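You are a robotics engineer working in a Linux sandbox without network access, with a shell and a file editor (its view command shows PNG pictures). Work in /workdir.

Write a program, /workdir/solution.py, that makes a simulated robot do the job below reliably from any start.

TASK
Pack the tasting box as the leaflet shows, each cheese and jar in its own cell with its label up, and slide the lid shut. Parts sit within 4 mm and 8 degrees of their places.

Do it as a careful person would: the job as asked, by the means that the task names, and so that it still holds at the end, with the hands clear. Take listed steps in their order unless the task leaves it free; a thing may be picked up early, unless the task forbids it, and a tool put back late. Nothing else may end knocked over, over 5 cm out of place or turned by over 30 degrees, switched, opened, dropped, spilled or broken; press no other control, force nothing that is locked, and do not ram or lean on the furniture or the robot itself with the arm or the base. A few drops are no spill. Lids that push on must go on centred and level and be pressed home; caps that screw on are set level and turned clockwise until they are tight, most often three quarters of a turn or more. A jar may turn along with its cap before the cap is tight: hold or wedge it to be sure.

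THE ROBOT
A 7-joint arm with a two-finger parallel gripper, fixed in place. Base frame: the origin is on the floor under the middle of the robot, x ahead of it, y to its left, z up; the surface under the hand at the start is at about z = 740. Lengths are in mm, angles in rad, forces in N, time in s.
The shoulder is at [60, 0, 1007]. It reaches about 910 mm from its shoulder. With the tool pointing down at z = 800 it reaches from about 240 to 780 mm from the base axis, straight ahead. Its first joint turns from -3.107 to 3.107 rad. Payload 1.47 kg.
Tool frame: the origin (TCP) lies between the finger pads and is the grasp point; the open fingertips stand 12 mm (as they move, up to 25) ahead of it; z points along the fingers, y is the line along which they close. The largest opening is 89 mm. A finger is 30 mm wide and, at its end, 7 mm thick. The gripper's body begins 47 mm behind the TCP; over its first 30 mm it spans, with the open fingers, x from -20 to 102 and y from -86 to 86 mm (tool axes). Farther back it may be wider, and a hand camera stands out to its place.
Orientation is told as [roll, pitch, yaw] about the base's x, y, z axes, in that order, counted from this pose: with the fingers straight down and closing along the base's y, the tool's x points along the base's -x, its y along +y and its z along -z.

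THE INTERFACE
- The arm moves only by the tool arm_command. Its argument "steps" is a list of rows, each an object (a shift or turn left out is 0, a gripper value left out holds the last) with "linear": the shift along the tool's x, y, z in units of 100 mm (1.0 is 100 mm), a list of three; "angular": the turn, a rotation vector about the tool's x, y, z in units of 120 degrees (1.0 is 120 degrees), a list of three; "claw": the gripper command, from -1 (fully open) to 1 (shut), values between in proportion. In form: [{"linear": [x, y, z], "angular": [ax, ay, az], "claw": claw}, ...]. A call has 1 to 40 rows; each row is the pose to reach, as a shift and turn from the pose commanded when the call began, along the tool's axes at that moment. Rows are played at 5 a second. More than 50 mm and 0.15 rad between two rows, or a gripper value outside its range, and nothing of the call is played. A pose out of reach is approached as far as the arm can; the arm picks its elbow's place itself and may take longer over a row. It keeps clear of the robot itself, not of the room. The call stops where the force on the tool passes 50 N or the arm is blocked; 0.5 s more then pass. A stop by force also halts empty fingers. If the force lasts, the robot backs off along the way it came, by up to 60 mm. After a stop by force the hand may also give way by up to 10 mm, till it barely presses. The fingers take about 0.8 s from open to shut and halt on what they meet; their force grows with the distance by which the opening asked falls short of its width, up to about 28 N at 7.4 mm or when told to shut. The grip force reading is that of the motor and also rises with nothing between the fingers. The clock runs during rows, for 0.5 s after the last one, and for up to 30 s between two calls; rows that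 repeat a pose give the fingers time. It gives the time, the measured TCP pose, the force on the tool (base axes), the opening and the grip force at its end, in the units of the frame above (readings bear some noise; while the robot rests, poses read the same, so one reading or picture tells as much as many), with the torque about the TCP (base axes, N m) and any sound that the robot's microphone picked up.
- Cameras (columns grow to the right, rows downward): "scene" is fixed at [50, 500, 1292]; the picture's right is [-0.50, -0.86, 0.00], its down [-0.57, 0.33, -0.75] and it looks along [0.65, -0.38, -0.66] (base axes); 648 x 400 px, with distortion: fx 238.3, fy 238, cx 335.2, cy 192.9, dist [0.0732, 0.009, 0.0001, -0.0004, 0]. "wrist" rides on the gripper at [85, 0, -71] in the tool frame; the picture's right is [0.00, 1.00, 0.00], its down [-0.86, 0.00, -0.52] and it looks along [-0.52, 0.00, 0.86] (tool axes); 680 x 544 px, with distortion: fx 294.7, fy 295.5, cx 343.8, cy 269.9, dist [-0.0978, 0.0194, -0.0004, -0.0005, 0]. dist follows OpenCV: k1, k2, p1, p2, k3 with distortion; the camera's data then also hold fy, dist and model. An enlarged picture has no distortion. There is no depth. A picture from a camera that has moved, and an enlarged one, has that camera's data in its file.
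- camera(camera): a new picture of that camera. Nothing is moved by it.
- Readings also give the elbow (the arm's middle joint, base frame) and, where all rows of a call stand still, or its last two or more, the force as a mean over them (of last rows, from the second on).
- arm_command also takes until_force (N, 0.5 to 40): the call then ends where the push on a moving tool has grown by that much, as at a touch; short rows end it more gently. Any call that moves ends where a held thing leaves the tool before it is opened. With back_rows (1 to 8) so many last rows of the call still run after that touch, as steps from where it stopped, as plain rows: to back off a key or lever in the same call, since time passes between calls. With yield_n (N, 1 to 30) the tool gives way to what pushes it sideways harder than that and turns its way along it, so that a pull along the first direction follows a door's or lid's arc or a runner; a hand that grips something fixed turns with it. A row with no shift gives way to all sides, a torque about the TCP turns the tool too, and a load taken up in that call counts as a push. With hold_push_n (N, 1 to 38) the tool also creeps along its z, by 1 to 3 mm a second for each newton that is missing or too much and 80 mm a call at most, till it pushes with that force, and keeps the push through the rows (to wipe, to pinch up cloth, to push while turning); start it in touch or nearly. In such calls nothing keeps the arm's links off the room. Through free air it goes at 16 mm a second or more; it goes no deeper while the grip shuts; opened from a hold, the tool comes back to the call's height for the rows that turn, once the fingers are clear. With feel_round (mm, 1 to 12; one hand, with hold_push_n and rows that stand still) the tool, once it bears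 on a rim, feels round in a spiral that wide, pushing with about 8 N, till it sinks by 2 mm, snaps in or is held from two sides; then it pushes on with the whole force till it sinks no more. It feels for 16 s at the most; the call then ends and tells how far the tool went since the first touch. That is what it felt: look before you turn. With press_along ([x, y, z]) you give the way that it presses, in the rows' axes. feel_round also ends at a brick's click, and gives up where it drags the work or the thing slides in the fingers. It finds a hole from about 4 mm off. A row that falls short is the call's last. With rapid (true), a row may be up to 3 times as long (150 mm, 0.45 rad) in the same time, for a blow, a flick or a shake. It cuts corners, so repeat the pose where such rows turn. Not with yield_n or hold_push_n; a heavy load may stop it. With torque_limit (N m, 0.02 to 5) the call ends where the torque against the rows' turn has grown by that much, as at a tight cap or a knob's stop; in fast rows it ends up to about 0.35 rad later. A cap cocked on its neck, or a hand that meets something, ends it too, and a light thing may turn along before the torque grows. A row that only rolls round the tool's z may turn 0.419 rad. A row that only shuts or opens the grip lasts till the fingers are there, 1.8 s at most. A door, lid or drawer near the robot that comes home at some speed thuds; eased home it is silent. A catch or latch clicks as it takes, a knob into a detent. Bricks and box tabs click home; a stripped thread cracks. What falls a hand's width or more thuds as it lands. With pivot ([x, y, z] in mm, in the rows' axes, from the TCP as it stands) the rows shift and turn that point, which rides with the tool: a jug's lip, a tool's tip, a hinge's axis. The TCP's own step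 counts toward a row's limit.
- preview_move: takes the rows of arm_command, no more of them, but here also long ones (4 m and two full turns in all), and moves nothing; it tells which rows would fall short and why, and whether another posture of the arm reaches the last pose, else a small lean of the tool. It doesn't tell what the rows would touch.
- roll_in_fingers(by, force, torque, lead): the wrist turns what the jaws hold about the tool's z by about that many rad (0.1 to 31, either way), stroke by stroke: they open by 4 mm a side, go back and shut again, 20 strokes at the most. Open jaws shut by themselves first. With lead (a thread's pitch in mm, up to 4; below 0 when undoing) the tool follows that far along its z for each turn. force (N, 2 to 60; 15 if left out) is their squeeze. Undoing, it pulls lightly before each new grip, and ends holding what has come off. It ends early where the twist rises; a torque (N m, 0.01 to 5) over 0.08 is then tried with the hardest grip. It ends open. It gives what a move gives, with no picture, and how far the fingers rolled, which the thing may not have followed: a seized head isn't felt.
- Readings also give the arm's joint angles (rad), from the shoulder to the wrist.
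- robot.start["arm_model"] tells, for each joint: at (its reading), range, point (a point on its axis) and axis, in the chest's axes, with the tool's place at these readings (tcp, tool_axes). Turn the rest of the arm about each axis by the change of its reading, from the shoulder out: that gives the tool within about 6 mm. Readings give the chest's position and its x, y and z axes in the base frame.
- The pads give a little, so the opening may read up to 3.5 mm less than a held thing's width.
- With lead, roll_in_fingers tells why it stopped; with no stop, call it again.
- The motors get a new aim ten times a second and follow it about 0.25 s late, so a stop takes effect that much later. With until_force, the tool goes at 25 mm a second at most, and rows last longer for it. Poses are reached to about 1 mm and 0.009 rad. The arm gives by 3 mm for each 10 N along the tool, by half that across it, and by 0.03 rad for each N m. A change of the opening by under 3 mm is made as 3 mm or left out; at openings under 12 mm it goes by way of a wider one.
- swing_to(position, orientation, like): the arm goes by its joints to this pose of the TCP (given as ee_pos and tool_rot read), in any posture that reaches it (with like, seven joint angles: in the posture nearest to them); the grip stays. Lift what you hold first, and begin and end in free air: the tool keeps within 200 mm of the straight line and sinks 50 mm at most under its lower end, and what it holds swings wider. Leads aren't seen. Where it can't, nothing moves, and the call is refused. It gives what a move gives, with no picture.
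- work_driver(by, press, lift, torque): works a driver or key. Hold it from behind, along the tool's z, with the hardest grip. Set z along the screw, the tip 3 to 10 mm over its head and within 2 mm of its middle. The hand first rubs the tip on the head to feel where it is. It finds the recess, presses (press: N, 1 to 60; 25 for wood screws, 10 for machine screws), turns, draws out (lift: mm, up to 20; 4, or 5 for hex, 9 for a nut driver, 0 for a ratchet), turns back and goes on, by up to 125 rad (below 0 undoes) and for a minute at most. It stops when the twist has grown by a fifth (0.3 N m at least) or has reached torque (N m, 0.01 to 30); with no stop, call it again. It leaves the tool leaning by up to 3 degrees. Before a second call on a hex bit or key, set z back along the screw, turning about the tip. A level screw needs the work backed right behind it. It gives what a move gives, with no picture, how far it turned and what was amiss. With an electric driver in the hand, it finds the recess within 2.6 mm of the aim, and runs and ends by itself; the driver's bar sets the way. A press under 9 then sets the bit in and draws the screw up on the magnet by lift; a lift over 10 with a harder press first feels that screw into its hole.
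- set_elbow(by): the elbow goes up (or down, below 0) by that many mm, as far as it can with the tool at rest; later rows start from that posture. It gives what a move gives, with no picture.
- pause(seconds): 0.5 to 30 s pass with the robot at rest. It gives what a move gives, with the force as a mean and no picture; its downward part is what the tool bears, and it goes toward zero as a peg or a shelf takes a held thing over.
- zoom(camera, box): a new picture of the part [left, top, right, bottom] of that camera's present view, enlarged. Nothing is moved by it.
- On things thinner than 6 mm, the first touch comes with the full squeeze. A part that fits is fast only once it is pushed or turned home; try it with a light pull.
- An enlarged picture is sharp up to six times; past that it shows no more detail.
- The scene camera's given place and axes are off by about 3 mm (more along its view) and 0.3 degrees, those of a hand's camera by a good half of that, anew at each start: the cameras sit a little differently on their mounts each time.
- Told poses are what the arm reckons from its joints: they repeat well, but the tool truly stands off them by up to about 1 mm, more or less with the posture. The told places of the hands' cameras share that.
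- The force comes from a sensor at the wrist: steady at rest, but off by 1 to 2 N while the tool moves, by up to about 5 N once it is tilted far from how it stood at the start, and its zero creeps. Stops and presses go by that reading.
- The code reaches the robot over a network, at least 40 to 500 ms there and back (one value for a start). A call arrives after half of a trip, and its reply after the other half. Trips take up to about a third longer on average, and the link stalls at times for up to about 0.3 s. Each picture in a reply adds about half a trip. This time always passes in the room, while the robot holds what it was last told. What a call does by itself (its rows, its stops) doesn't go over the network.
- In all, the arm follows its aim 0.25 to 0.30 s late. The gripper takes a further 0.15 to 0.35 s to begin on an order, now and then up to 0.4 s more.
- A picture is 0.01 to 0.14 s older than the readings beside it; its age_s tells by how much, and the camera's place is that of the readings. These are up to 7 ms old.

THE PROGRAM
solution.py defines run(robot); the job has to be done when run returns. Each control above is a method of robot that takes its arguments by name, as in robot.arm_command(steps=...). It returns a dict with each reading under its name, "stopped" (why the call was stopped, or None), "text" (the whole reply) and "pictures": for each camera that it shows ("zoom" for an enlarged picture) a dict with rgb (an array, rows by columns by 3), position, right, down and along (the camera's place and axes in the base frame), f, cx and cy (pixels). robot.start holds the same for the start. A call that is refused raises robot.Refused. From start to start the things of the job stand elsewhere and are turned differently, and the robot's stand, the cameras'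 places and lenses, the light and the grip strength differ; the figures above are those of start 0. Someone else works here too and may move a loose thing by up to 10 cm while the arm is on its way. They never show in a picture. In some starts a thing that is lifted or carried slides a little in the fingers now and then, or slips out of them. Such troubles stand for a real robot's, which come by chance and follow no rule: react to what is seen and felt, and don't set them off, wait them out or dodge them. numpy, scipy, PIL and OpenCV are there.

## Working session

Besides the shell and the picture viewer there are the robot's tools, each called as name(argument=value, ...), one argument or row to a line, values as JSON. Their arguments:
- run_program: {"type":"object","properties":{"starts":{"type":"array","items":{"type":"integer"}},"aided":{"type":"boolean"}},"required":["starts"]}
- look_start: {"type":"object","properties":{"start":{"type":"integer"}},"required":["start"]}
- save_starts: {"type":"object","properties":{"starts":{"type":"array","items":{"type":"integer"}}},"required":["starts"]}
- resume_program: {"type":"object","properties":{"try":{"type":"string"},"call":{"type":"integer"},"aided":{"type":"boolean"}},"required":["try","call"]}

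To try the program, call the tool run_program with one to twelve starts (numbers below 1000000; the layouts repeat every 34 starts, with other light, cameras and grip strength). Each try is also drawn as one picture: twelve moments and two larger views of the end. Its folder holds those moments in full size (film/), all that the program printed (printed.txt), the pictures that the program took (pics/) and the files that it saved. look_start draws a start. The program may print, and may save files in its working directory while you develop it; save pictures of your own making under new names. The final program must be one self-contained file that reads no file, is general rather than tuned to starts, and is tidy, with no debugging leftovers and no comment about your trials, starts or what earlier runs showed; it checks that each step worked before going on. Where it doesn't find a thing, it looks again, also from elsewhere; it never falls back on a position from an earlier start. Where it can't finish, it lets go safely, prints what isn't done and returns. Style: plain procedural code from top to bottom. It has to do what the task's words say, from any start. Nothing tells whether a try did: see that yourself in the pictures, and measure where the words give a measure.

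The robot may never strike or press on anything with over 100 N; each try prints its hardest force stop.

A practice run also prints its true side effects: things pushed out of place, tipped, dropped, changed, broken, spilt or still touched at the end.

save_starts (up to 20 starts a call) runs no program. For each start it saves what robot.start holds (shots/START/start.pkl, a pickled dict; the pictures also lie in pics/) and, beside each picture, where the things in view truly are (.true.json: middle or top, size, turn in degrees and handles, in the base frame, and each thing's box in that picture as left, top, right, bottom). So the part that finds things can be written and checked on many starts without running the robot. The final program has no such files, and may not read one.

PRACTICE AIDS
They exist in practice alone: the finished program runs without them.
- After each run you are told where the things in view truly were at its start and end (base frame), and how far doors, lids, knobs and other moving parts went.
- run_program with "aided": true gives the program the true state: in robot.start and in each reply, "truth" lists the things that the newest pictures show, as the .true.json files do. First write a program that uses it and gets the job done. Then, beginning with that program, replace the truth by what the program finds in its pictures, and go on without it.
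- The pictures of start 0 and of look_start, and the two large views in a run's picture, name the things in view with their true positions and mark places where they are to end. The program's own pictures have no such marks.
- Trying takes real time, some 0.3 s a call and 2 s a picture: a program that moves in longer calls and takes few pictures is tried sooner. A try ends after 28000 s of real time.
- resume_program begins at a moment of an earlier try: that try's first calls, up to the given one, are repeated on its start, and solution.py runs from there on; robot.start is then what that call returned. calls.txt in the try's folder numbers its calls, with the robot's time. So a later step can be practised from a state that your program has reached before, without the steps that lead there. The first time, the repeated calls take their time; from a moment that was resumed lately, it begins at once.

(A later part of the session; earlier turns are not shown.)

```bash
cd /workdir && cat dev/parts/d_look.py
```

```text
# ---------------------------------------------------------------- looking

def photo():
    return prepare(call("camera", camera="wrist")["pictures"]["wrist"], opening())


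def photo_of(name):
    """A wrist picture, enlarged to take in a thing and a margin round it."""
    lens = rig["lens"]
    local = apply(inv(tool() @ rig["mount"]) @ world[name], corners(grown(SHAPES[name]["hull"], 12)))
    ideal = (local[:, :2] / np.maximum(local[:, 2:], 10)).clip(-1.4, 1.4)
    bent = ideal * (1 + lens["dist"][0] * np.sum(ideal ** 2, axis=1, keepdims=True))
    pixels, size = bent * lens["f"] + (lens["cx"], lens["cy"]), np.array(lens["rgb"].shape[1::-1])
    half = max(np.max(np.ptp(pixels, axis=0) / size) * 0.5 + 0.02, 0.1) * size
    if half[0] > 0.42 * size[0]:
        return photo()
    middle = np.clip((pixels.min(0) + pixels.max(0)) / 2, half, size - half)
    box = [int(round(v)) for v in (*(middle - half), *(middle + half))]
    return prepare(call("zoom", camera="wrist", box=box)["pictures"]["zoom"], opening())


def survey_view(bearing, radius):
    travel(from_polar([radius, bearing, 1200, 0, 0, -0.49]))
    return without([photo()], [rig["held"]])[0]


def table_at(pics, bearing):
    """Whether the pictures show table within reach at this bearing."""
    grid = np.array([[from_polar([r, bearing + b, 0, 0, 0, 0])[:2, 3] for r in range(350, 800, 15)]
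                     for b in np.linspace(-0.1, 0.1, 9)])
    return mean_map(pics, grid, "table", 0, 0.3).mean() > 0.25


def survey(attempt=0):
    """Pictures from high above, over all of the table that the arm can reach; each attempt looks from elsewhere."""
    first, radius = polar(tool())[1] + 0.27 * attempt, 370 + 40 * attempt
    pics = [survey_view(first, radius)]
    for way in 1, -1:
        bearing = first + 0.55 * way
        while abs(bearing) < 2.6 and table_at(pics, bearing + 0.05 * way):
            pics.append(survey_view(bearing, radius))
            bearing += 0.55 * way
    return pics


def table_middle(pics):
    grid = map_grid(SHOULDER, 900)[::8, ::8]
    table = grid[mean_map(pics, grid, "table", 0) > 0.5]
    if len(table) == 0:
        raise RuntimeError("no table is in sight")
    return table.mean(0)


def look_round(needed):
    """Find anew whatever lies about on the table, from other places too if need be; gives the needed things not seen."""
    for attempt in range(3):
        pics, found = survey(attempt), []
        rig["survey"] = without(pics, ["box"])
        for name in sorted(["box", "leaflet", "lid", *PLAN], key=lambda name: name in rig["lost"]):
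            if name in rig["packed"] or name in world and in_box(name) and name not in rig["lost"]:
                continue
            pose, quality, rest = None, 0.0, without(pics, found + rig["packed"])
            if name in world and name not in rig["lost"]:
                pose, quality = fit(rest, name, world[name], freedom_at(name, world[name]))
            if quality < 0.55:
                pose, quality = best_of([(pose, quality), find(rest, name, table_middle(pics), 750)])
            note(f"found {name} {quality:.2f}", pose) if quality < 0.45 else 0
            if quality > (0.27 if name in needed else 0.5):
                found.append(name)
                put(name, pose)
        missing = [name for name in needed if name not in found]
        if not missing:
            break
    return missing


def put(name, pose):
    """Note where a thing is; what has been packed goes along with the box."""
    if name == "box":
        for part in rig["packed"]:
            world[part] = pose @ inv(world["box"]) @ world[part]
    world[name] = pose


def in_box(name):
    return name != "box" and gap_to("box", middle_of(name, world[name])) < 0


def on_rim():
    lid = inv(world["box"]) @ world["lid"]
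    return rig["held"] != "lid" and np.hypot(*lid[:2, 3]) < 70 and abs(lid[2, 3] - RIM) < 4 and tilt_of(lid) < 0.04


def in_grooves(pose):
    """Judged by the handle, which hangs a little low while the lid is far out."""
    lid = inv(world["box"]) @ pose
    x, y, z = apply(lid, (HANDLE_X, 0, 0))
    return 80 < x < 270 and abs(y) < 6 and -10 < z - SILL < 5 and abs(yaw_of(lid)) < 0.08 and tilt_of(lid) < 0.2


def slid(pics, name):
    """A long thing's pose and how well it fits, given that it may be off along its length, which its long edges don't show."""
    half = np.array(SHAPES[name]["hull"][1:4:2])
    steps = np.arange(-1.7, 1.7, 12 / half.max())[:, None] * half * (half == half.max())
    return best_of(fit(pics, name, world[name] @ shift(*step), freedom_at(name, world[name])) for step in steps)


def lid_in_box(pics):
    """The lid's pose and how well its handle fits, if that shows in line with the grooves."""
    pose, quality = best_of(fit(pics, "handle", world["box"] @ shift(x, 0, SILL), ON_TABLE) for x in range(4, 160, 12))
    x, y, _ = apply(inv(world["box"]) @ pose, (HANDLE_X, 0, 0))
    note(f"lid q {quality:.2f}", inv(world["box"]) @ pose)
    if quality < 0.4 or abs(y) > 3 or angle_between(pose, world["box"]) > 0.05:
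        return None, 0.0
    return world["box"] @ shift(x - HANDLE_X, 0, SILL), quality


def spot(name, pics):
    """Measure a thing in these pictures; gives whether they show it about where it was."""
    tumbled = name in GOODS and fallen(name, world[name])
    if name == "box":
        pics = without(pics, [*rig["packed"], rig["held"], "lid" if on_rim() else None])
    if tumbled:
        pose, quality = fit_fallen(pics, name, [world[name]])
    else:
        pose, quality = fit(pics, name, world[name], freedom_at(name, world[name]))
    if "cheese" in name and not tumbled:
        pose = along_stripe(pics[-1], pose)
    if name not in GOODS and 0.3 < quality < (0.85 if name in DIVIDERS else 0.62):
        other = slid(pics, name)
        note(f"slid {name} {quality:.2f} -> {other[1]:.2f} by {apart(pose, other[0]):.0f}")
        pose, quality = other if other[1] > quality + 0.12 else (pose, quality)
    note(f"spot {name} q {quality:.2f} moved {apart(pose, world[name]):.1f}", pose) if quality < 0.6 or apart(pose, world[name]) > 2.5 else 0
    seen = quality > (0.36 if tumbled else 0.45)
    if seen:
        put(name, pose)
    return seen


def search_nearby(name, height):
    """Look round a thing's last place, in the box as well; gives its likeliest pose and how well that fits."""
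    pics, middle = look_about(name, height), middle_of(name, world[name])[:2]
    others = set(world) - {name}
    if name == "box":
        return find(without(pics, others - set(rig["packed"])), name, middle, 300)
    if gap_to("box", middle_of(name, world[name])) < 100:
        spot("box", pics if name == "lid" else without(pics, ["lid"]))
    pose, quality = lid_in_box(pics) if name == "lid" else (None, 0.0)
    if quality > 0.5:
        return pose, quality
    if name in GOODS:
        fits = [find(without(pics, others), name, middle, 300)]
        if fits[0][1] < 0.7:
            fits.append(find_in_box(without(pics, others & set(GOODS)), name))
        if best_of(fits)[1] < 0.6:
            fits.append(find_perched(without(pics, others - {"lid"}), name, middle, 300))
    else:
        fits = [find_plate(without(pics, others - {"box"}), name, middle)]
    pose, quality = best_of(fits)
    note(f"nearby {name} q {quality:.2f}", pose)
    return (None, 0.0) if pose is None else (rested(name, pose), quality)


def find_again(name):
    """Look for a thing that isn't where it was: nearby first, then all over the table."""
    rig["lost"].add(name)
    pose, quality = search_nearby(name, 210)
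    if quality < 0.5:
        look_round([name])
        pose, quality = best_of([(pose, quality), search_nearby(name, 240)])
    if quality < 0.3:
        raise RuntimeError(f"the {name} is not to be seen")
    put(name, pose)
    rig["lost"].discard(name)
    rig["blocked"] = []


def views_of(name, height):
    """Poses above a thing, or leaning towards it if it is far, that the arm can take; the last joint's turn rising."""
    radius, bearing = polar(shift(*middle_of(name, world[name])) @ DOWN)[:2]
    lean = np.arctan(max(radius - 620, 0) / height)
    poses = [from_polar([np.clip(radius, 280, 620), bearing, TABLE + height, twist, 0, -lean])
             for twist in np.linspace(-2.4, 2.4, 13)]
    return [pose for pose in poses if clearance(apply(pose, hand_points(FULL_OPEN))) > 25] or views_of(name, height + 40)


def views_all_round(name, height):
    poses = views_of(name, height)
    poses = [poses[k] for k in np.unique(np.linspace(0, len(poses) - 1, 4).round().astype(int))]
    return poses[::-1] if polar(tool())[3] > 0 else poses


def look_about(name, height):
    """Pictures from several sides of the place where a thing was last."""
    pics = []
    if not rig["held"]:
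        grip(FULL_OPEN)
    for pose in views_all_round(name, height):
        travel(pose)
        pics.append(photo())
    return without(pics, [rig["held"]])


def view_box():
    """Measure the box from above, finding it again if need be. Gives the picture."""
    for _ in range(5):
        travel(min(views_of("box", 215), key=lambda pose: angle_between(pose, tool())))
        before, pic = world["box"], photo_of("box")
        if not spot("box", [pic]):
            find_again("box")
        elif apart(before, world["box"]) < 8:
            return pic
    raise RuntimeError("the box can't be measured")


def check_open_end(pic):
    """Turn the box's frame round if the picture shows its low end at the other side."""
    ways = [fit([pic], "box", world["box"] @ turn(z=flip), LOOSE, (4, 2, 1.2))[1] for flip in (0, np.pi)]
    note(f"ends {ways[0]:.2f} {ways[1]:.2f}") if ways[0] < ways[1] + 0.08 else 0
    if ways[1] > ways[0]:
        world["box"] = world["box"] @ turn(z=np.pi)


def sight_box_all_round():
    """The box's corners as the camera sees them from four sides; None if the box moved meanwhile."""
    check_open_end(view_box())
    sightings = []
    for pose in views_all_round("box", 250):
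        travel(pose)
        before, pic = world["box"], photo_of("box")
        if not spot("box", [pic]) or apart(before, world["box"]) > 7:
            return None
        free, _ = fit([pic], "box", world["box"], LOOSE, (4, 2, 1.2))
        sightings.append((pic["told"], apply(inv(eye(pic)) @ free, corners(SHAPES["box"]["hull"]))))
    return sightings


def calibrate():
    """Learn how the wrist camera really sits on its mount."""
    sightings = sight_box_all_round() or sight_box_all_round() or sight_box_all_round()
    if not sightings:
        raise RuntimeError("the box can't be measured from all sides")

    def errors(x):
        mount, box = nudged(np.eye(4), x[:6]), nudged(world["box"], x[6:])
        target = apply(box, corners(SHAPES["box"]["hull"]))
        misses = [(apply(told @ mount, seen) - target).ravel() for told, seen in sightings]
        return np.concatenate([*misses, x / [1.5, 1.5, 1.5, 0.002, 0.002, 0.002, 9, 9, 0.2, 0.002, 0.002, 0.1]])

    world["box"][2, 3] = TABLE
    result = least_squares(errors, np.zeros(12), x_scale=[1, 1, 1, 0.01, 0.01, 0.01] * 2)
    note(f"calibrated {result.x[:3].round(1).tolist()} rms {np.std(result.fun[:-12]):.2f} n {len(sightings)}")
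    rig["mount error"] = nudged(np.eye(4), result.x[:6])
    world["box"] = nudged(world["box"], result.x[6:] * (1, 1, 0, 0, 0, 1))


def room_map(mover):
    """A grid over the table and each cell's distance from all that is neither bare table nor the thing to be moved."""
    grid = map_grid(world["box"][:2, 3], 660)
    points = np.dstack([grid, np.full(grid.shape[:2], TABLE + 10)])
    maps = class_maps(rig["survey"], grid, "table", 0)
    bare = np.nan_to_num(maps).max(0) > 0.3
    bare |= ~np.isfinite(maps).any(0) & (gap_to("box", points) < 80)
    bare |= gap_to(mover, points) < 10
    bare = cv2.morphologyEx(cv2.medianBlur(bare.astype(np.uint8), 3), cv2.MORPH_OPEN, np.ones((7, 7), np.uint8))
    for name in set(world) - {mover, *rig["packed"]}:
        bare[(gap_to(name, points) < 2) & (gap_to(mover, points) > 9)] = 0  # it may be drawn away from what it touches
    return grid, cv2.distanceTransform(np.pad(bare, 1), cv2.DIST_L2, 5)[1:-1, 1:-1] * CELL


def room_at(room, points):
    grid, distances = room
    cells = ((points[..., :2] - grid[0, 0]) / CELL).round().astype(int).clip(0, len(grid) - 1)
    return distances[cells[..., 1], cells[..., 0]]
```

```bash
cd /workdir && cat dev/parts/e_take.py dev/parts/f_box.py
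```

```text
# ---------------------------------------------------------------- choosing a grasp

def grip_width(name):
    if name in GOODS:
        return FLATS if "cheese" in name else 43.6
    return {"box": 8.0, "lid": 16.0}.get(name, 4.0)


def approach_opening(name, width):
    if name in DIVIDERS and fallen(name, world[name]):
        return max(width + 10, 28)
    return width + (6 if in_box(name) else 16)


def hold_at(tips, width, lean=0.0):
    """The tool pose that has the fingertips at this pose; a lean above 0 lifts the camera."""
    return tips @ turn(y=lean) @ DOWN @ shift(z=-finger_tip(width))


def round_yaws(name):
    """The directions from which a cheese or jar can be gripped."""
    top = world[name][:3, 2]
    if abs(top[2]) < 0.97:
        return np.arctan2(top[1], top[0]) + np.array([0, np.pi])
    if "cheese" in name and top[2] > 0:
        return yaw_of(world[name]) + np.arange(8) * np.pi / 4 + np.pi / 8
    return yaw_of(world["box"]) + np.arange(24) * np.pi / 12


def round_grasps(name, leans, yaws, depth=4.0):
    """Grasps of a cheese or jar with the fingertips so far past its middle."""
    seats = [inv(world[name]) @ flat_pose(*middle_of(name, world[name]), yaw) for yaw in yaws]
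    return [hold_at(seat @ shift(-depth * np.sin(lean), 0, -depth * np.cos(lean)), grip_width(name), lean)
            for lean in leans for seat in seats]


def grasps(name, leans=np.arange(0, 0.9, 0.1)):
    """The usual ways to hold a thing: tool poses in its own frame."""
    if name in GOODS:
        return round_grasps(name, leans, round_yaws(name))
    if name == "lid":
        seats, level, rise = [flat_pose(HANDLE_X, 0, 0, yaw) for yaw in (np.pi / 2, -np.pi / 2)], 6.5, 16
    elif name == "box":
        walls = [shift(x, y) for x in (0, -60, 60) for y in (66, -66)] + [flat_pose(-96, 0, 0, np.pi / 2)]
        seats, level, rise = [wall @ turn(z=yaw) for wall in walls for yaw in (0, np.pi)], 50.5, 16
    else:
        seats, level, rise = [turn(z=yaw) @ shift(x) for yaw in (np.pi / 2, -np.pi / 2) for x in (22, -22)], 16.0, 10
    return [hold_at(seat @ shift(z=level + rise * abs(np.sin(lean))), grip_width(name), lean)
            for lean in leans for seat in seats]


def hand_tilt(pose):
    return tilt_of(pose @ DOWN)


def same_spot(a, b):
    """Whether two tool poses put the fingertips in the same places."""
    return apart(a @ shift(z=22), b @ shift(z=22)) < 2.8 and abs(a[:3, 1] @ b[:3, 1]) > 0.995


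def best_grasp(name, holds, width=None, least=-1.0, suits=lambda hold: True):
    """The most upright of these grasps that is within reach and has room for the fingers; None if none has."""
    points = hand_points(approach_opening(name, width or grip_width(name)))
    best, hollow = (-np.inf, None), name == "box" or in_box(name)
    for hold in sorted(holds, key=lambda hold: hand_tilt(world[name] @ hold)):
        pose = world[name] @ hold
        if hand_tilt(pose) > 1.2 or 3 * 12 - 100 * hand_tilt(pose) < best[0]:
            break
        if min(reach_margin(pose), reach_margin(raised(pose, 60))) < 0 or apply(pose, points)[:, 2].min() < TABLE:
            continue
        if any(same_spot(pose, other) for other in rig["blocked"]):
            continue
        room = min(clearance(apply(pose @ shift(z=-back), points), [name], hollow) for back in (0, 12, 25, 50, 110))
        score = 3 * min(room, 12) - 100 * hand_tilt(pose) - 60 * (not suits(hold)) - 2 * abs(polar(pose)[3])
        if room > least and score > best[0]:
            best = (score, hold)
    return best[1]


def first_found(options):
    return next((option for option in options if option is not None), None)


# ---------------------------------------------------------------- taking hold and letting go

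def look_before_grasp(name, hold):
    """Measure a thing from over its grasp; gives whether it is about where the grasp was planned."""
    planned, pics = world[name], []
    if opening() < 80:
        grip(FULL_OPEN)
    for height in {"box": (140,), "lid": (170, 70)}.get(name, (100,)):
        goal = world[name] @ hold
        if hand_tilt(goal) > 0.9:
            goal = upright(*goal[:3, 3], split_lean(goal)[1])
        travel(above(goal @ shift(z=-height), 0))
        pics.append(photo_of(name))
        if not spot(name, pics):
            find_again(name)
            return False
        if apart(planned, world[name]) > 15 or angle_between(planned, world[name]) > 0.2:
            return False
    return True


def still_between_fingers(name):
    pics = without([photo()], rig["packed"] if name == "box" else [])
    pose, quality = fit(pics, name, world[name], freedom_at(name, world[name]), (6, 3, 1.5))
    note(f"between {name} q {quality:.2f}", inv(world[name]) @ pose) if quality < 0.5 or apart(pose, world[name]) > 3 else 0
    return quality > 0.3 and apart(pose, world[name]) < 5


def reach_down(name, hold, wide):
    """Come down round a thing with open fingers; gives whether it is between them."""
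    goal = world[name] @ hold
    near = goal @ shift(z=-46 if in_box(name) or hand_tilt(goal) > 0.9 else -28)
    if hand_tilt(goal) > 0.9:
        grip(wide)
        travel(near)
    line(near, 20, 3, width=wide)
    settle(near)
    if line(goal, 5, until_force=5) and apart(tool(), goal) > 2:
        rig["blocked"].append(goal)
        return False
    return fallen(name, world[name]) or still_between_fingers(name)


def back_off():
    route([tool() @ shift(z=-30), above(tool() @ shift(z=-30), 50)], 15)


def take(name, plan, width=None):
    """Grip a thing with the grasp that plan() gives, again if it has moved; gives False if there is no grasp."""
    width = width or grip_width(name)
    for _ in range(10):
        hold = plan()
        if hold is None:
            return False
        note(f"take {name} {polar(world[name] @ hold).round(2).tolist()}")
        if not look_before_grasp(name, hold):
            continue
        wide = approach_opening(name, width)
        if reach_down(name, hold, wide):
            grip(width - 7.5 if width > 20 else 0)
            if abs(opening() - width) < (5 if width > 20 else 2.2):
                if name in GOODS:
                    grip(min(opening() - 2.2, width - 1.5))  # firm enough; a harder squeeze would flip it if it slipped
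                off = inv(world[name] @ hold) @ tool()  # the pads square the thing up, except along their faces
                hold = hold @ shift(off[0, 3], 0, off[2, 3]) @ turn(y=rotvec(off)[1])
                rig.update({"held": name, "in hand": inv(hold), "aim": tool(), "blocked": []})
                return True
            note("bad grip")
            rig["blocked"].append(world[name] @ hold)
            grip(wide)
        note(f"missed {name}")
        back_off()
    return False


def lift(by):
    """Raise what has been gripped; gives whether it is still held."""
    route([raised(rig["aim"], 4), raised(rig["aim"], 10), raised(rig["aim"], 30), above(rig["aim"], by)], 14, 0)
    return still_held()


def still_held():
    """Whether the fingers still hold their thing; if not, it is taken to lie below them."""
    name = rig["held"]
    if name and (opening() < 1.8 or rig["now"]["finger_force"] < 1.5):
        note(f"LOST {name}", tool() @ rig["in hand"])
        world[name], rig["held"] = flat_pose(*held_pose()[:2, 3], TABLE, yaw_of(held_pose())), None
        rig["lost"].add(name)
    return rig["held"] is not None


def tool_for(pose):
    """The tool pose that puts the held thing at this pose."""
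    return pose @ inv(rig["in hand"])


def held_pose():
    return tool() @ rig["in hand"]


def let_go(rests_at, rise=70):
    """Open the fingers a little and draw the hand up and away."""
    name, rig["held"], width = rig["held"], None, opening()
    put(name, rests_at)
    if "cheese" in name and in_box(name):
        grip(width + 1)  # it slides to the floor between the pads
    grip(width + (10 if name not in GOODS else 6 if in_box(name) else 14))
    clear = raised(rig["aim"], 15) @ shift(z=-18)
    route([raised(rig["aim"], 4), clear, above(clear, rise - 33)], 14, 2)


def set_down(place):
    """Carry the held thing to a place and lower it till it rests; gives whether it was let go there."""
    goal = tool_for(place)
    travel(raised(goal, 56))
    if still_held():
        line(raised(goal, 16), 12, 0)
        line(raised(goal, -3), 3, until_force=3)
    if not still_held():
        return False
    note("set down", inv(place) @ held_pose())
    let_go(place)
    return True


def table_places(name, attitude):
    """Poses of the held thing in this attitude on bare spots of the table, the nearest and handiest first."""
    room, shape = room_map(name), SHAPES[name]
    points = apply(attitude, outer_points(name))
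    attitude = shift(*-points.mean(0)[:2], -points[:, 2].min()) @ attitude
    spots = np.dstack([room[0], np.full(room[0].shape[:2], TABLE)])[::6, ::6].reshape(-1, 3)
    radius = np.hypot(*(spots[:, :2] - SHOULDER[:2]).T)
    free = room_at(room, spots) - np.hypot(*shape["hull"][1:4:2])
    cost = np.linalg.norm(spots - held_pose()[:3, 3], axis=1) - 4 * np.minimum(free, 40)
    for k in np.argsort(cost):
        if free[k] > 15 and 320 < radius[k] < 650:
            places = [flat_pose(*spots[k], yaw) @ attitude for yaw in np.arange(24) * np.pi / 12]
            outward = unit(spots[k, :2] - SHOULDER[:2])
            yield from sorted(places, key=lambda pose: -pose[:2, 2] @ outward if abs(pose[2, 2]) < 0.7
                              else abs(polar(tool_for(pose))[3]))[:9]


def set_on_table(attitude=np.eye(4)):
    """Put the held thing down where the hand can take it again; goods that aren't upright yet need room for that."""
    name, points = rig["held"], hand_points(opening() + 14)
    for place in itertools.islice(table_places(name, attitude), 4000):
        poses = [tool_for(place), raised(tool_for(place), 60)]
        if name in GOODS and fallen(name, place):
            top = place[:2, 2] if abs(place[2, 2]) < 0.7 else place[:2, 3] - SHOULDER[:2]
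            tips = flat_pose(*middle_of(name, place), np.arctan2(-top[1], -top[0]))
            poses.append(hold_at(tips, grip_width(name), RIGHTING_LEAN))
        if all(reach_margin(pose) > 10 for pose in poses) and all(clearance(apply(pose, points), [name]) > 12 for pose in poses):
            set_down(place)
            if tilt_of(place) > 0.1:
                rig["lost"].add(name)
            return
    raise RuntimeError(f"there is no room to set down the {name}")


def pressing_pose(name):
    """A tool pose that puts the shut fingertips on top of a flat thing, as near its middle as the arm can reach."""
    spots = [(x, 0, 5) for x in (0, -30, 30, -60)] + [(HANDLE_X, y, HANDLE[5]) for y in (0, 35, -35)]
    if name in DIVIDERS:
        spots = [(2 * np.sign(world[name][2, 0]), y, 15) for y in (0, 35, -35)]
    for point, lean in itertools.product(apply(world[name], spots), np.arange(0, 0.65, 0.1)):
        bearing = polar(shift(*point) @ DOWN)[1]
        pose = hold_at(flat_pose(*point[:2], point[2] + 16 * np.sin(lean), bearing + np.pi), 0, lean)
        if (min(reach_margin(raised(pose, height)) for height in (-15, 40)) > 0
                and clearance(apply(pose, hand_points(0)), [name]) > 0):
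            return pose
    raise RuntimeError(f"there is no way to grip the {name}")


def draw_aside(name):
    """Press on the lid or a divider that can't be gripped where it lies, and draw it to a freer, handier spot."""
    look_round([name])
    pose, room = pressing_pose(name), room_map(name)
    table = cv2.convexHull(room[0][room[1] > 25].astype(np.float32))
    outline = apply(world[name], surface_points(SHAPES[name]["hull"], 16))

    def merit(step):
        half, moved = np.vstack([outline + step / 3, outline + step * 2 / 3]), outline + step
        inside = cv2.pointPolygonTest(table, moved.mean(0)[:2].tolist(), True)
        handle = apply(world[name], (HANDLE_X * (name == "lid"), 0, 0)) + step
        return (2 * min(inside, 40) + 8 * min(clearance(np.vstack([half, moved]), [name]), 5)
                + 2 * min(room_at(room, moved).min(), 50) - 300 * np.mean(room_at(room, half) == 0)
                - max(abs(polar(shift(*handle) @ DOWN)[0] - 480), 100) - 0.2 * np.linalg.norm(step))

    steps = np.vstack([circle(length, 0, 36) for length in (40, 80, 120)])
    if outline[:, 2].max() > TABLE + (22 if name == "lid" else 6):  # what it lies on may come along, unless it slides off
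        steps = [step for step in steps[:72] if np.linalg.norm(step) < 41 or name == "lid" and step @ world[name][:3, 0] < -56]
    step = max(steps, key=merit)
    note(f"draw {step.round()} {polar(pose).round(2)}")
    grip(0)
    travel(raised(pose, 40))
    line(raised(pose, -15), 5, until_force=3)
    line(shift(*step) @ rig["aim"], 5, hold_push_n=6, press_along=(-tool()[2, :3]).tolist())
    rig["aim"] = tool()
    line(above(tool(), 60), 15)
    world[name] = shift(*step) @ world[name]
    find_again(name)


# ---------------------------------------------------------------- making room round the box

def stances(name):
    """The two ways for the upright hand to stand over a part's place, seen from the place.

    At a corner cell the fingers close across its diagonal and stand off towards the middle of the box.
    """
    if "cheese" not in name:
        return [turn(z=yaw) for yaw in (np.pi / 2, -np.pi / 2)]
    inward = np.arctan2(*-np.sign(PLAN[name][::-1]))
    return [turn(z=inward) @ shift(OFF_CENTRE) @ turn(z=flip) for flip in (0, np.pi)]


def spare(poses):
    """How much room the hand has to spare at these poses, against its reach and the leaflet."""
    reach = min(reach_margin(pose) for pose in poses)
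    if reach < 0:
        return reach
    points = hand_points(60)
    return min(reach, min(gap_to("leaflet", apply(pose, points)).min() for pose in poses) - 6)


def cell_spare(box, name, stance):
    return spare([box @ shift(*PLAN[name], z) @ stance @ DOWN for z in (60, 140)])


def best_stance(name):
    return max(stances(name), key=lambda stance: min(cell_spare(world["box"], name, stance), 20)
               - abs(polar(world["box"] @ stance @ DOWN)[3]))


def runway_spare(box, yaw):
    """The same for the way of the lid's handle, from outside to shut."""
    poses = [box @ upright(x, y, z, yaw) for x, y, z in ((290, 12, 80), (290, 12, 115), (190, 0, 80), (85, 0, 80), (60, 0, 150))]
    lid = apply(box, surface_points((-125, 300, -80, 85, 50, 90), 30))
    return min(spare(poses), gap_to("leaflet", lid).min() + 10)


def box_suits(box, for_lid, margin):
    if for_lid:
        return any(runway_spare(box, yaw) > margin for yaw in (np.pi / 2, -np.pi / 2))
    return all(any(cell_spare(box, name, stance) > margin for stance in stances(name)) for name in reversed(PLAN))


def plan_drag(room, for_lid, margin):
    """The least move over bare table that brings the box to a suitable place: a grasp and the box's poses on the way."""
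    start, rim = world["box"], surface_points((-100, 100, -70, 70, 0, 0), 9)
    rim = rim[(np.abs(rim[:, 0]) == 100) | (np.abs(rim[:, 1]) == 70)]
    holds = [hold for hold in grasps("box", [0]) if spare([start @ hold, raised(start @ hold, 40)]) > 0]
    moves = itertools.product(range(-320, 321, 20), range(-320, 321, 20), np.radians(range(-180, 181, 10)))
    for x, y, yaw in sorted(moves, key=lambda move: np.hypot(*move[:2]) + 110 * abs(move[2])):
        goal = nudged(start, (x, y, 0, 0, 0, yaw))
        if room_at(room, apply(goal, rim)).min() < 12 or not box_suits(goal, for_lid, margin):
            continue
        for corner in (0.5, 0.5), (1, 0), (0, 1):
            shares = np.vstack([np.linspace((0, 0), corner, 30), np.linspace(corner, (1, 1), 30)])
            way = [nudged(start, (a * x, a * y, 0, 0, 0, b * yaw)) for a, b in shares]
            if all(room_at(room, apply(pose, rim)).min() > 4 for pose in way):
                for hold in holds:
                    if spare([pose @ hold for pose in way[::-3]]) > 0:
                        return hold, way[::-3][::-1]
    return None


def make_room(for_lid):
    """Draw the box along the table by a wall, if the arm can't reach its cells or slide its lid where it stands."""
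    for _ in range(4):
        if box_suits(world["box"], for_lid, 4):
            return
        look_round(["box"])
        rig["survey"] += without([view_box()], ["box"])
        room, start = room_map("box"), world["box"]
        plan = plan_drag(room, for_lid, 25) or plan_drag(room, for_lid, 8)
        if plan is None:
            break
        hold, way = plan
        note("drag", inv(start) @ way[-1])
        if not take("box", lambda: hold):
            break
        if apart(start, world["box"]) < 8:
            route([raised(tool_for(pose), 0.7) for pose in way], 8, 2)
        let_go(flat_pose(*held_pose()[:2, 3], TABLE, yaw_of(held_pose())))
        view_box()
    if not box_suits(world["box"], for_lid, 0):
        raise RuntimeError("the box can't be brought to where there is room to work")
```

```bash
cd /workdir && cat dev/parts/g_pack.py
```

```text
# ---------------------------------------------------------------- packing

def place_of(name):
    return world["box"] @ shift(*PLAN[name], FLOOR)


def seat_yaw(name):
    """The held part's yaw in the box that leaves the hand the most room."""
    if name in DIVIDERS:
        points = hand_points(14)
        seats = {yaw: tool_for(place_of(name) @ turn(z=yaw)) for yaw in (0, np.pi)}
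        return max(seats, key=lambda yaw: min(spare([seats[yaw], raised(seats[yaw], 75)]), 20)
                   + 3 * min(gap_to("box", apply(seats[yaw], points), True).min(), 2) - abs(polar(seats[yaw])[3]))
    stance = best_stance(name)
    if "cheese" in name:
        stance = min(stances(name), key=lambda stance: abs(inv(stance @ DOWN)[0, 3] - rig["in hand"][0, 3]))
    return yaw_of(stance) - split_lean(inv(rig["in hand"]))[1]


def box_stands(pic):
    """Measure the box; gives whether it is still where it was."""
    before = world["box"]
    return spot("box", [pic]) and apart(before, world["box"]) < 5 and angle_between(before, world["box"]) < 0.05


def hover(name):
    """Bring the held part over its place; gives its yaw in the box, or None if it has to be fetched anew."""
    for _ in range(5):
        yaw = seat_yaw(name)
        goal = tool_for(raised(place_of(name), 78) @ turn(z=yaw))
        if spare([goal, raised(goal, -78)]) < -8:
            break
        travel(goal)
        if not still_held():
            return None
        if box_stands(photo()):
            return yaw
        view_box()
        if not still_held():
            return None
    set_on_table()
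    return None


def height_in_box():
    return held_pose()[2, 3] - TABLE - FLOOR


def lower_divider(name, yaw, attempt):
    """Askew between the walls, then straight and down into its slot; gives whether it got far enough to let go.

    As it straightens it centres the loose box on itself, so only the slot's place along the box has to be aimed at.
    """
    seat = place_of(name) @ turn(z=yaw)
    settle(tool_for(seat @ flat_pose(0, 0, 70, 0.42)))
    if line(tool_for(seat @ flat_pose(0, 0, 44, 0.42)), 5, 0, until_force=4):
        return False
    line(tool_for(raised(seat, 42)), 4)
    if not spot("box", [photo()]):
        return False
    aside = (0, 1.3, -1.3)[attempt % 3]
    seat = place_of(name) @ shift(aside, (inv(place_of(name)) @ held_pose())[1, 3]) @ turn(z=yaw)
    settle(tool_for(raised(seat, 41)))
    line(tool_for(raised(seat, -1.5)), 3, until_force=8)
    note("divider down", inv(place_of(name)) @ held_pose())
    return still_held() and height_in_box() < 27


def lower_goods(name, yaw):
    """Down to the floor of its cell, or till the fingertips reach the dividers; gives whether it may be let go.

    A cheese then slides the last bit down between the opening pads.
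    """
    seat = place_of(name) @ turn(z=yaw)
    tips = apply(tool_for(seat), (0, 0, finger_tip(opening())))[2] - TABLE
    height = max(WEB_TOP + 0.8 - tips, -0.3)
    settle(tool_for(raised(seat, 68)))
    line(tool_for(raised(seat, height)), 5, until_force=4)
    note("goods down", inv(place_of(name)) @ held_pose())
    return still_held() and height_in_box() < height + 12


def press_divider(name, yaw):
    """Press a divider home with the fingertips; gives whether it ends level with the long one."""
    top = world["box"] @ upright(*PLAN[name], WEB_TOP + finger_tip(0), yaw)
    line(raised(top, 45), 15, 3, width=0)
    line(raised(top, -3), 4, until_force=12)
    note("pressed", inv(top) @ tool())
    level = tool()[2, 3] < top[2, 3] + 1.5
    line(raised(top, 75), 15, 2, width=40)
    return level


def deliver(name):
    """Put the held part in its place, or back on the table if it won't go in."""
    for attempt in range(6 if name in DIVIDERS else 2):
        yaw = hover(name)
        if yaw is None:
            return
        if lower_divider(name, yaw, attempt) if name in DIVIDERS else lower_goods(name, yaw):
            proud, hand_yaw = height_in_box() > 1.5, split_lean(inv(world["box"]) @ tool())[1]
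            let_go(place_of(name) @ turn(z=yaw), 60 if name in GOODS else 85)
            if name in DIVIDERS and proud and not press_divider(name, hand_yaw):
                rig["lost"].add(name)
            return
        if not still_held():
            return
        line(raised(rig["aim"], max(78 - height_in_box(), 0)), 8)
    if still_held():
        set_on_table()


def misplaced_by(name, pic):
    """How far a part sits from its place, as a share of what is allowed; infinite if it doesn't show there."""
    start = place_of(name) @ turn(z=yaw_of(inv(world["box"]) @ world[name]))
    starts = [start @ turn(z=yaw) for yaw in ((0, 0.12, -0.12) if name in DIVIDERS else (0,))]
    pics = without([pic], set(rig["packed"]) & set(GOODS) if name in DIVIDERS else [])
    pose, quality = best_of(fit(pics, name, start, freedom_at(name, start)) for start in starts)
    off = inv(place_of(name)) @ pose
    note(f"sits {name} q {quality:.2f}", off)
    if quality < 0.45:
        return np.inf
    world[name] = pose
    if name in GOODS:
        return np.hypot(*off[:2, 3]) / 4
    return max(abs(off[0, 3]) / 4, abs(wrap(2 * yaw_of(off))) / np.radians(16))


def tipping(name):
    """How a divider that lies flat on a wall tips as slanting fingers close on its faces."""
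    up = np.round(world[name][2, 0]) * (abs(world[name][2, 0]) > 0.98)
    return shift(-2 * up, 0, 11) @ turn(y=0.44 * up) @ shift(2 * up, 0, -11)


def face_grasp(name):
    if tilt_of(tipping(name)) > 0:
        return best_grasp(name, [tipping(name) @ shift(z=4) @ hold for hold in grasps(name, [0])])
    return first_found(best_grasp(name, [shift(z=less) @ hold for hold in grasps(name)]) for less in (0, 6))


def span(name):
    """The width of a fallen divider seen from above."""
    rise = abs(world[name][2, 2])
    return DIVIDER[5] * np.sqrt(1 - rise ** 2) + grip_width(name) * rise


def edge_grasp(name):
    """A grasp of a fallen divider across its width: well round an end that juts out, else level with its lower side."""
    pose, width = world[name], span(name)
    depth = min(15 * abs(pose[2, 2]) + 2 * abs(pose[2, 0]), 8) - 0.6
    yaws = np.arctan2(pose[1, 1], pose[0, 1]) + np.array([0, np.pi])

    def holds(along, deeper):
        x, y, z = apply(pose, (0, along, 15))
        return [inv(pose) @ hold_at(flat_pose(x, y, z - depth - deeper + 16 * abs(np.sin(lean)), yaw), width, lean)
                for yaw in yaws for lean in (0, 0.15, -0.15, 0.3, -0.3)]

    spots = [holds(68, 3) + holds(-68, 3), holds(0, 0), holds(48, 0) + holds(-48, 0), holds(25, 0) + holds(-25, 0)]
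    return first_found(best_grasp(name, choice, width) for choice in spots)


def lay_on_wall(name):
    """Lay a divider that is held by its edges on a wall of the box, its top edge outward, to take it by its faces."""
    lying = shift(z=RIM + 2) @ turn(x=-np.pi / 2) @ turn(z=np.sign(rig["in hand"][2, 0]) * np.pi / 2) @ shift(z=-15)
    walls = [turn(z=yaw) @ shift(x, 66) for yaw in (0, np.pi) for x in (0, 35, -35)] + [turn(z=np.pi / 2) @ shift(0, 96)]

    def merit(wall):
        place = world[name] = world["box"] @ wall @ lying
        hold = face_grasp(name)
        if hold is None:
            return -np.inf
        room = min(spare([tool_for(place), place @ hold]), polar(place @ hold @ shift(z=-300))[0] - 220)
        return min(room, 40) - 0.05 * apart(place, tool())

    wall = max(walls, key=merit)
    travel(tool_for(raised(world["box"] @ wall @ lying, 70)))
    if still_held() and box_stands(photo()):
        set_down(world["box"] @ wall @ lying)
    elif still_held():
        view_box()
        if still_held():
            set_on_table(held_pose())


def packing_grasp(name):
    """The grasp with which a part goes into the box; goods are held square by their tops."""
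    if name in DIVIDERS:
        return face_grasp(name)
    if fallen(name, world[name]):
        return None
    level = 33.5 if "jar" in name else WEB_TOP - FLOOR + 0.8 if in_box(name) else 28.0
    yaws = np.arange(8) * np.pi / 4 + np.pi / 8 if "cheese" in name else round_yaws(name) - yaw_of(world[name])
    along = -inv(best_stance(name))[0, 3]

    def grasp(offsets, least):
        seats = [turn(z=yaw) @ shift(offset, 0, level) for yaw in yaws for offset in offsets]
        return best_grasp(name, [hold_at(seat, grip_width(name)) for seat in seats], least=least)

    choices = [([along], 0.5)]
    if in_box(name):  # near a wall the fingers have to stand farther off
        choices += [([far, -far], 0.5) for far in (9, 13, 16)] + [([16, -16], -2)]
    return first_found(grasp(*choice) for choice in choices)


def righting_grasp(name):
    """A grasp of a fallen cheese or jar from which a turn of the wrist brings its top end up."""
    yaws = [yaw for yaw in round_yaws(name) if world[name][:2, 2] @ (np.cos(yaw), np.sin(yaw)) < 0.5]
    return best_grasp(name, round_grasps(name, [RIGHTING_LEAN], yaws)) if fallen(name, world[name]) else None


def take_anyhow(name):
    """Grip a cheese or jar round its middle, else by its ends if it lies, else just by its upper part."""
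    for depth, across in itertools.product((4, -8.5, -12), (0, np.pi / 2)):
        if across and abs(world[name][2, 2]) > 0.3:
            continue
        width, leans = GOODS[name][2] if across else grip_width(name), np.arange(-0.4, 0.9, 0.1)
        if take(name, lambda: best_grasp(name, round_grasps(name, leans, round_yaws(name) + across, depth), width), width):
            return
    raise RuntimeError(f"there is no way to grip the {name}")


def turn_up_divider(name):
    """Bring a fallen divider a step on: from leaning to flat on the table, and from there onto a wall of the box."""
    other = DIVIDERS[1]
    if name != other and not in_box(name) and not fallen(other, world[other]) and face_grasp(other) is not None:
        world[name], world[other] = world[other], world[name]  # they are alike, and the one that stands may be in the way
        return
    rise = abs(world[name][2, 2])
    if not take(name, lambda: edge_grasp(name), span(name)):
        draw_aside(name)
    elif lift(90):
        if rise < 0.15:
            lay_on_wall(name)
        else:
            set_on_table(held_pose() @ turn(y=0.6 * (rise > 0.9)))


def turn_up_goods(name):
    """Bring a cheese or jar that can't be gripped for packing into a better lie or to a better spot."""
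    righting = take(name, lambda: righting_grasp(name))
    if not righting:
        take_anyhow(name)
    attitude = tool() @ turn(y=RIGHTING_TURN * righting) @ rig["in hand"]
    if lift(76 if in_box(name) else 58):
        set_on_table(attitude)


def fetch(name):
    """Lift a part for packing; gives False if it first had to be turned over or moved."""
    if take(name, lambda: packing_grasp(name)):
        if name in DIVIDERS:
            rig["in hand"] = rig["in hand"] @ tipping(name)
        return lift(76 if in_box(name) else 58)
    look_round([])
    if packing_grasp(name) is None:
        (turn_up_divider if name in DIVIDERS else turn_up_goods)(name)
    return False


def at_place(name):
    off = inv(place_of(name)) @ world[name]
    return np.hypot(*off[:2, 3]) < 12 and abs(off[2, 3]) < 2 and tilt_of(off) < 0.07


def sits_off(name):
    """Find out where a part has got to; gives how far that is from its place, as a share of what is allowed."""
    if at_place(name) and name not in rig["lost"]:
        pic = photo()
        error = misplaced_by(name, pic) if spot("box", [pic]) else np.inf
        if error > 0.7:
            error = misplaced_by(name, view_box())
        if error < np.inf:
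            return error
        rig["lost"].add(name)
    if name in rig["lost"]:
        find_again(name)
    return misplaced_by(name, view_box()) if at_place(name) else np.inf


def straighten(name):
    """Push a divider that has been knocked askew square again, from an empty cell into which it juts."""
    askew = wrap(2 * yaw_of(inv(world["box"]) @ world[name]))
    for y in CELL_Y, -CELL_Y:
        side = -np.sign(y * askew)
        spots = [(PLAN[name][0] + side * off, y, z + finger_tip(0)) for off, z in ((28, 100), (28, 29), (9.7, 29))]
        ways = [[world["box"] @ upright(*spot, yaw) for spot in spots] for yaw in (np.pi / 2, -np.pi / 2)]
        over, beside, against = max(ways, key=spare)
        if spare([over, against]) > 0 and clearance(apply(beside, hand_points(0)), ["box", *DIVIDERS]) > 2:
            grip(0)
            travel(over)
            if not line(beside, 5, until_force=4):
                route([against, against, beside], 3)
            line(over, 15)
            grip(FULL_OPEN)
            return


def square_dividers():
    for name in DIVIDERS:
        if 0.6 < misplaced_by(name, view_box()) < np.inf:
            straighten(name)


def pack(name):
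    """Put one part in its place and see that it sits there."""
    for attempt in range(14):
        if not in_box(name):
            make_room(False)
        if fetch(name):
            deliver(name)
        done = sits_off(name) < (0.7 if attempt < 3 else 0.9)
        if done:
            rig["packed"].append(name)
        if attempt > 0 and name in GOODS and (done or not in_box(name)):
            square_dividers()
        if done:
            return
    raise RuntimeError(f"the {name} doesn't stay in its place")


def out_of_place():
    """Look over the packed box, from a second side where in doubt; gives the parts that don't sit right.

    A divider that is hidden by the goods round it can't have left its slot.
    """
    pic = view_box()
    errors = {name: misplaced_by(name, pic) for name in PLAN}
    doubtful = [name for name in PLAN if errors[name] > 0.8 and (name in GOODS or errors[name] < np.inf)]
    if doubtful:
        travel(min(views_of("box", 215), key=lambda pose: abs(angle_between(pose, tool()) - np.pi / 2)))
        pic = photo_of("box")
        spot("box", [pic])
    return [name for name in doubtful if misplaced_by(name, pic) > 0.9]


def put_right():
    """Pack anew whatever has been pushed out of place; gives the parts that still don't sit right."""
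    for _ in range(2):
        amiss = out_of_place()
        if not amiss:
            return []
        for name in [name for name in amiss if name in GOODS]:
            rig["packed"].remove(name)
            if sits_off(name) > 0.8:
                pack(name)
            else:
                rig["packed"].append(name)
        square_dividers()
    return out_of_place()
```

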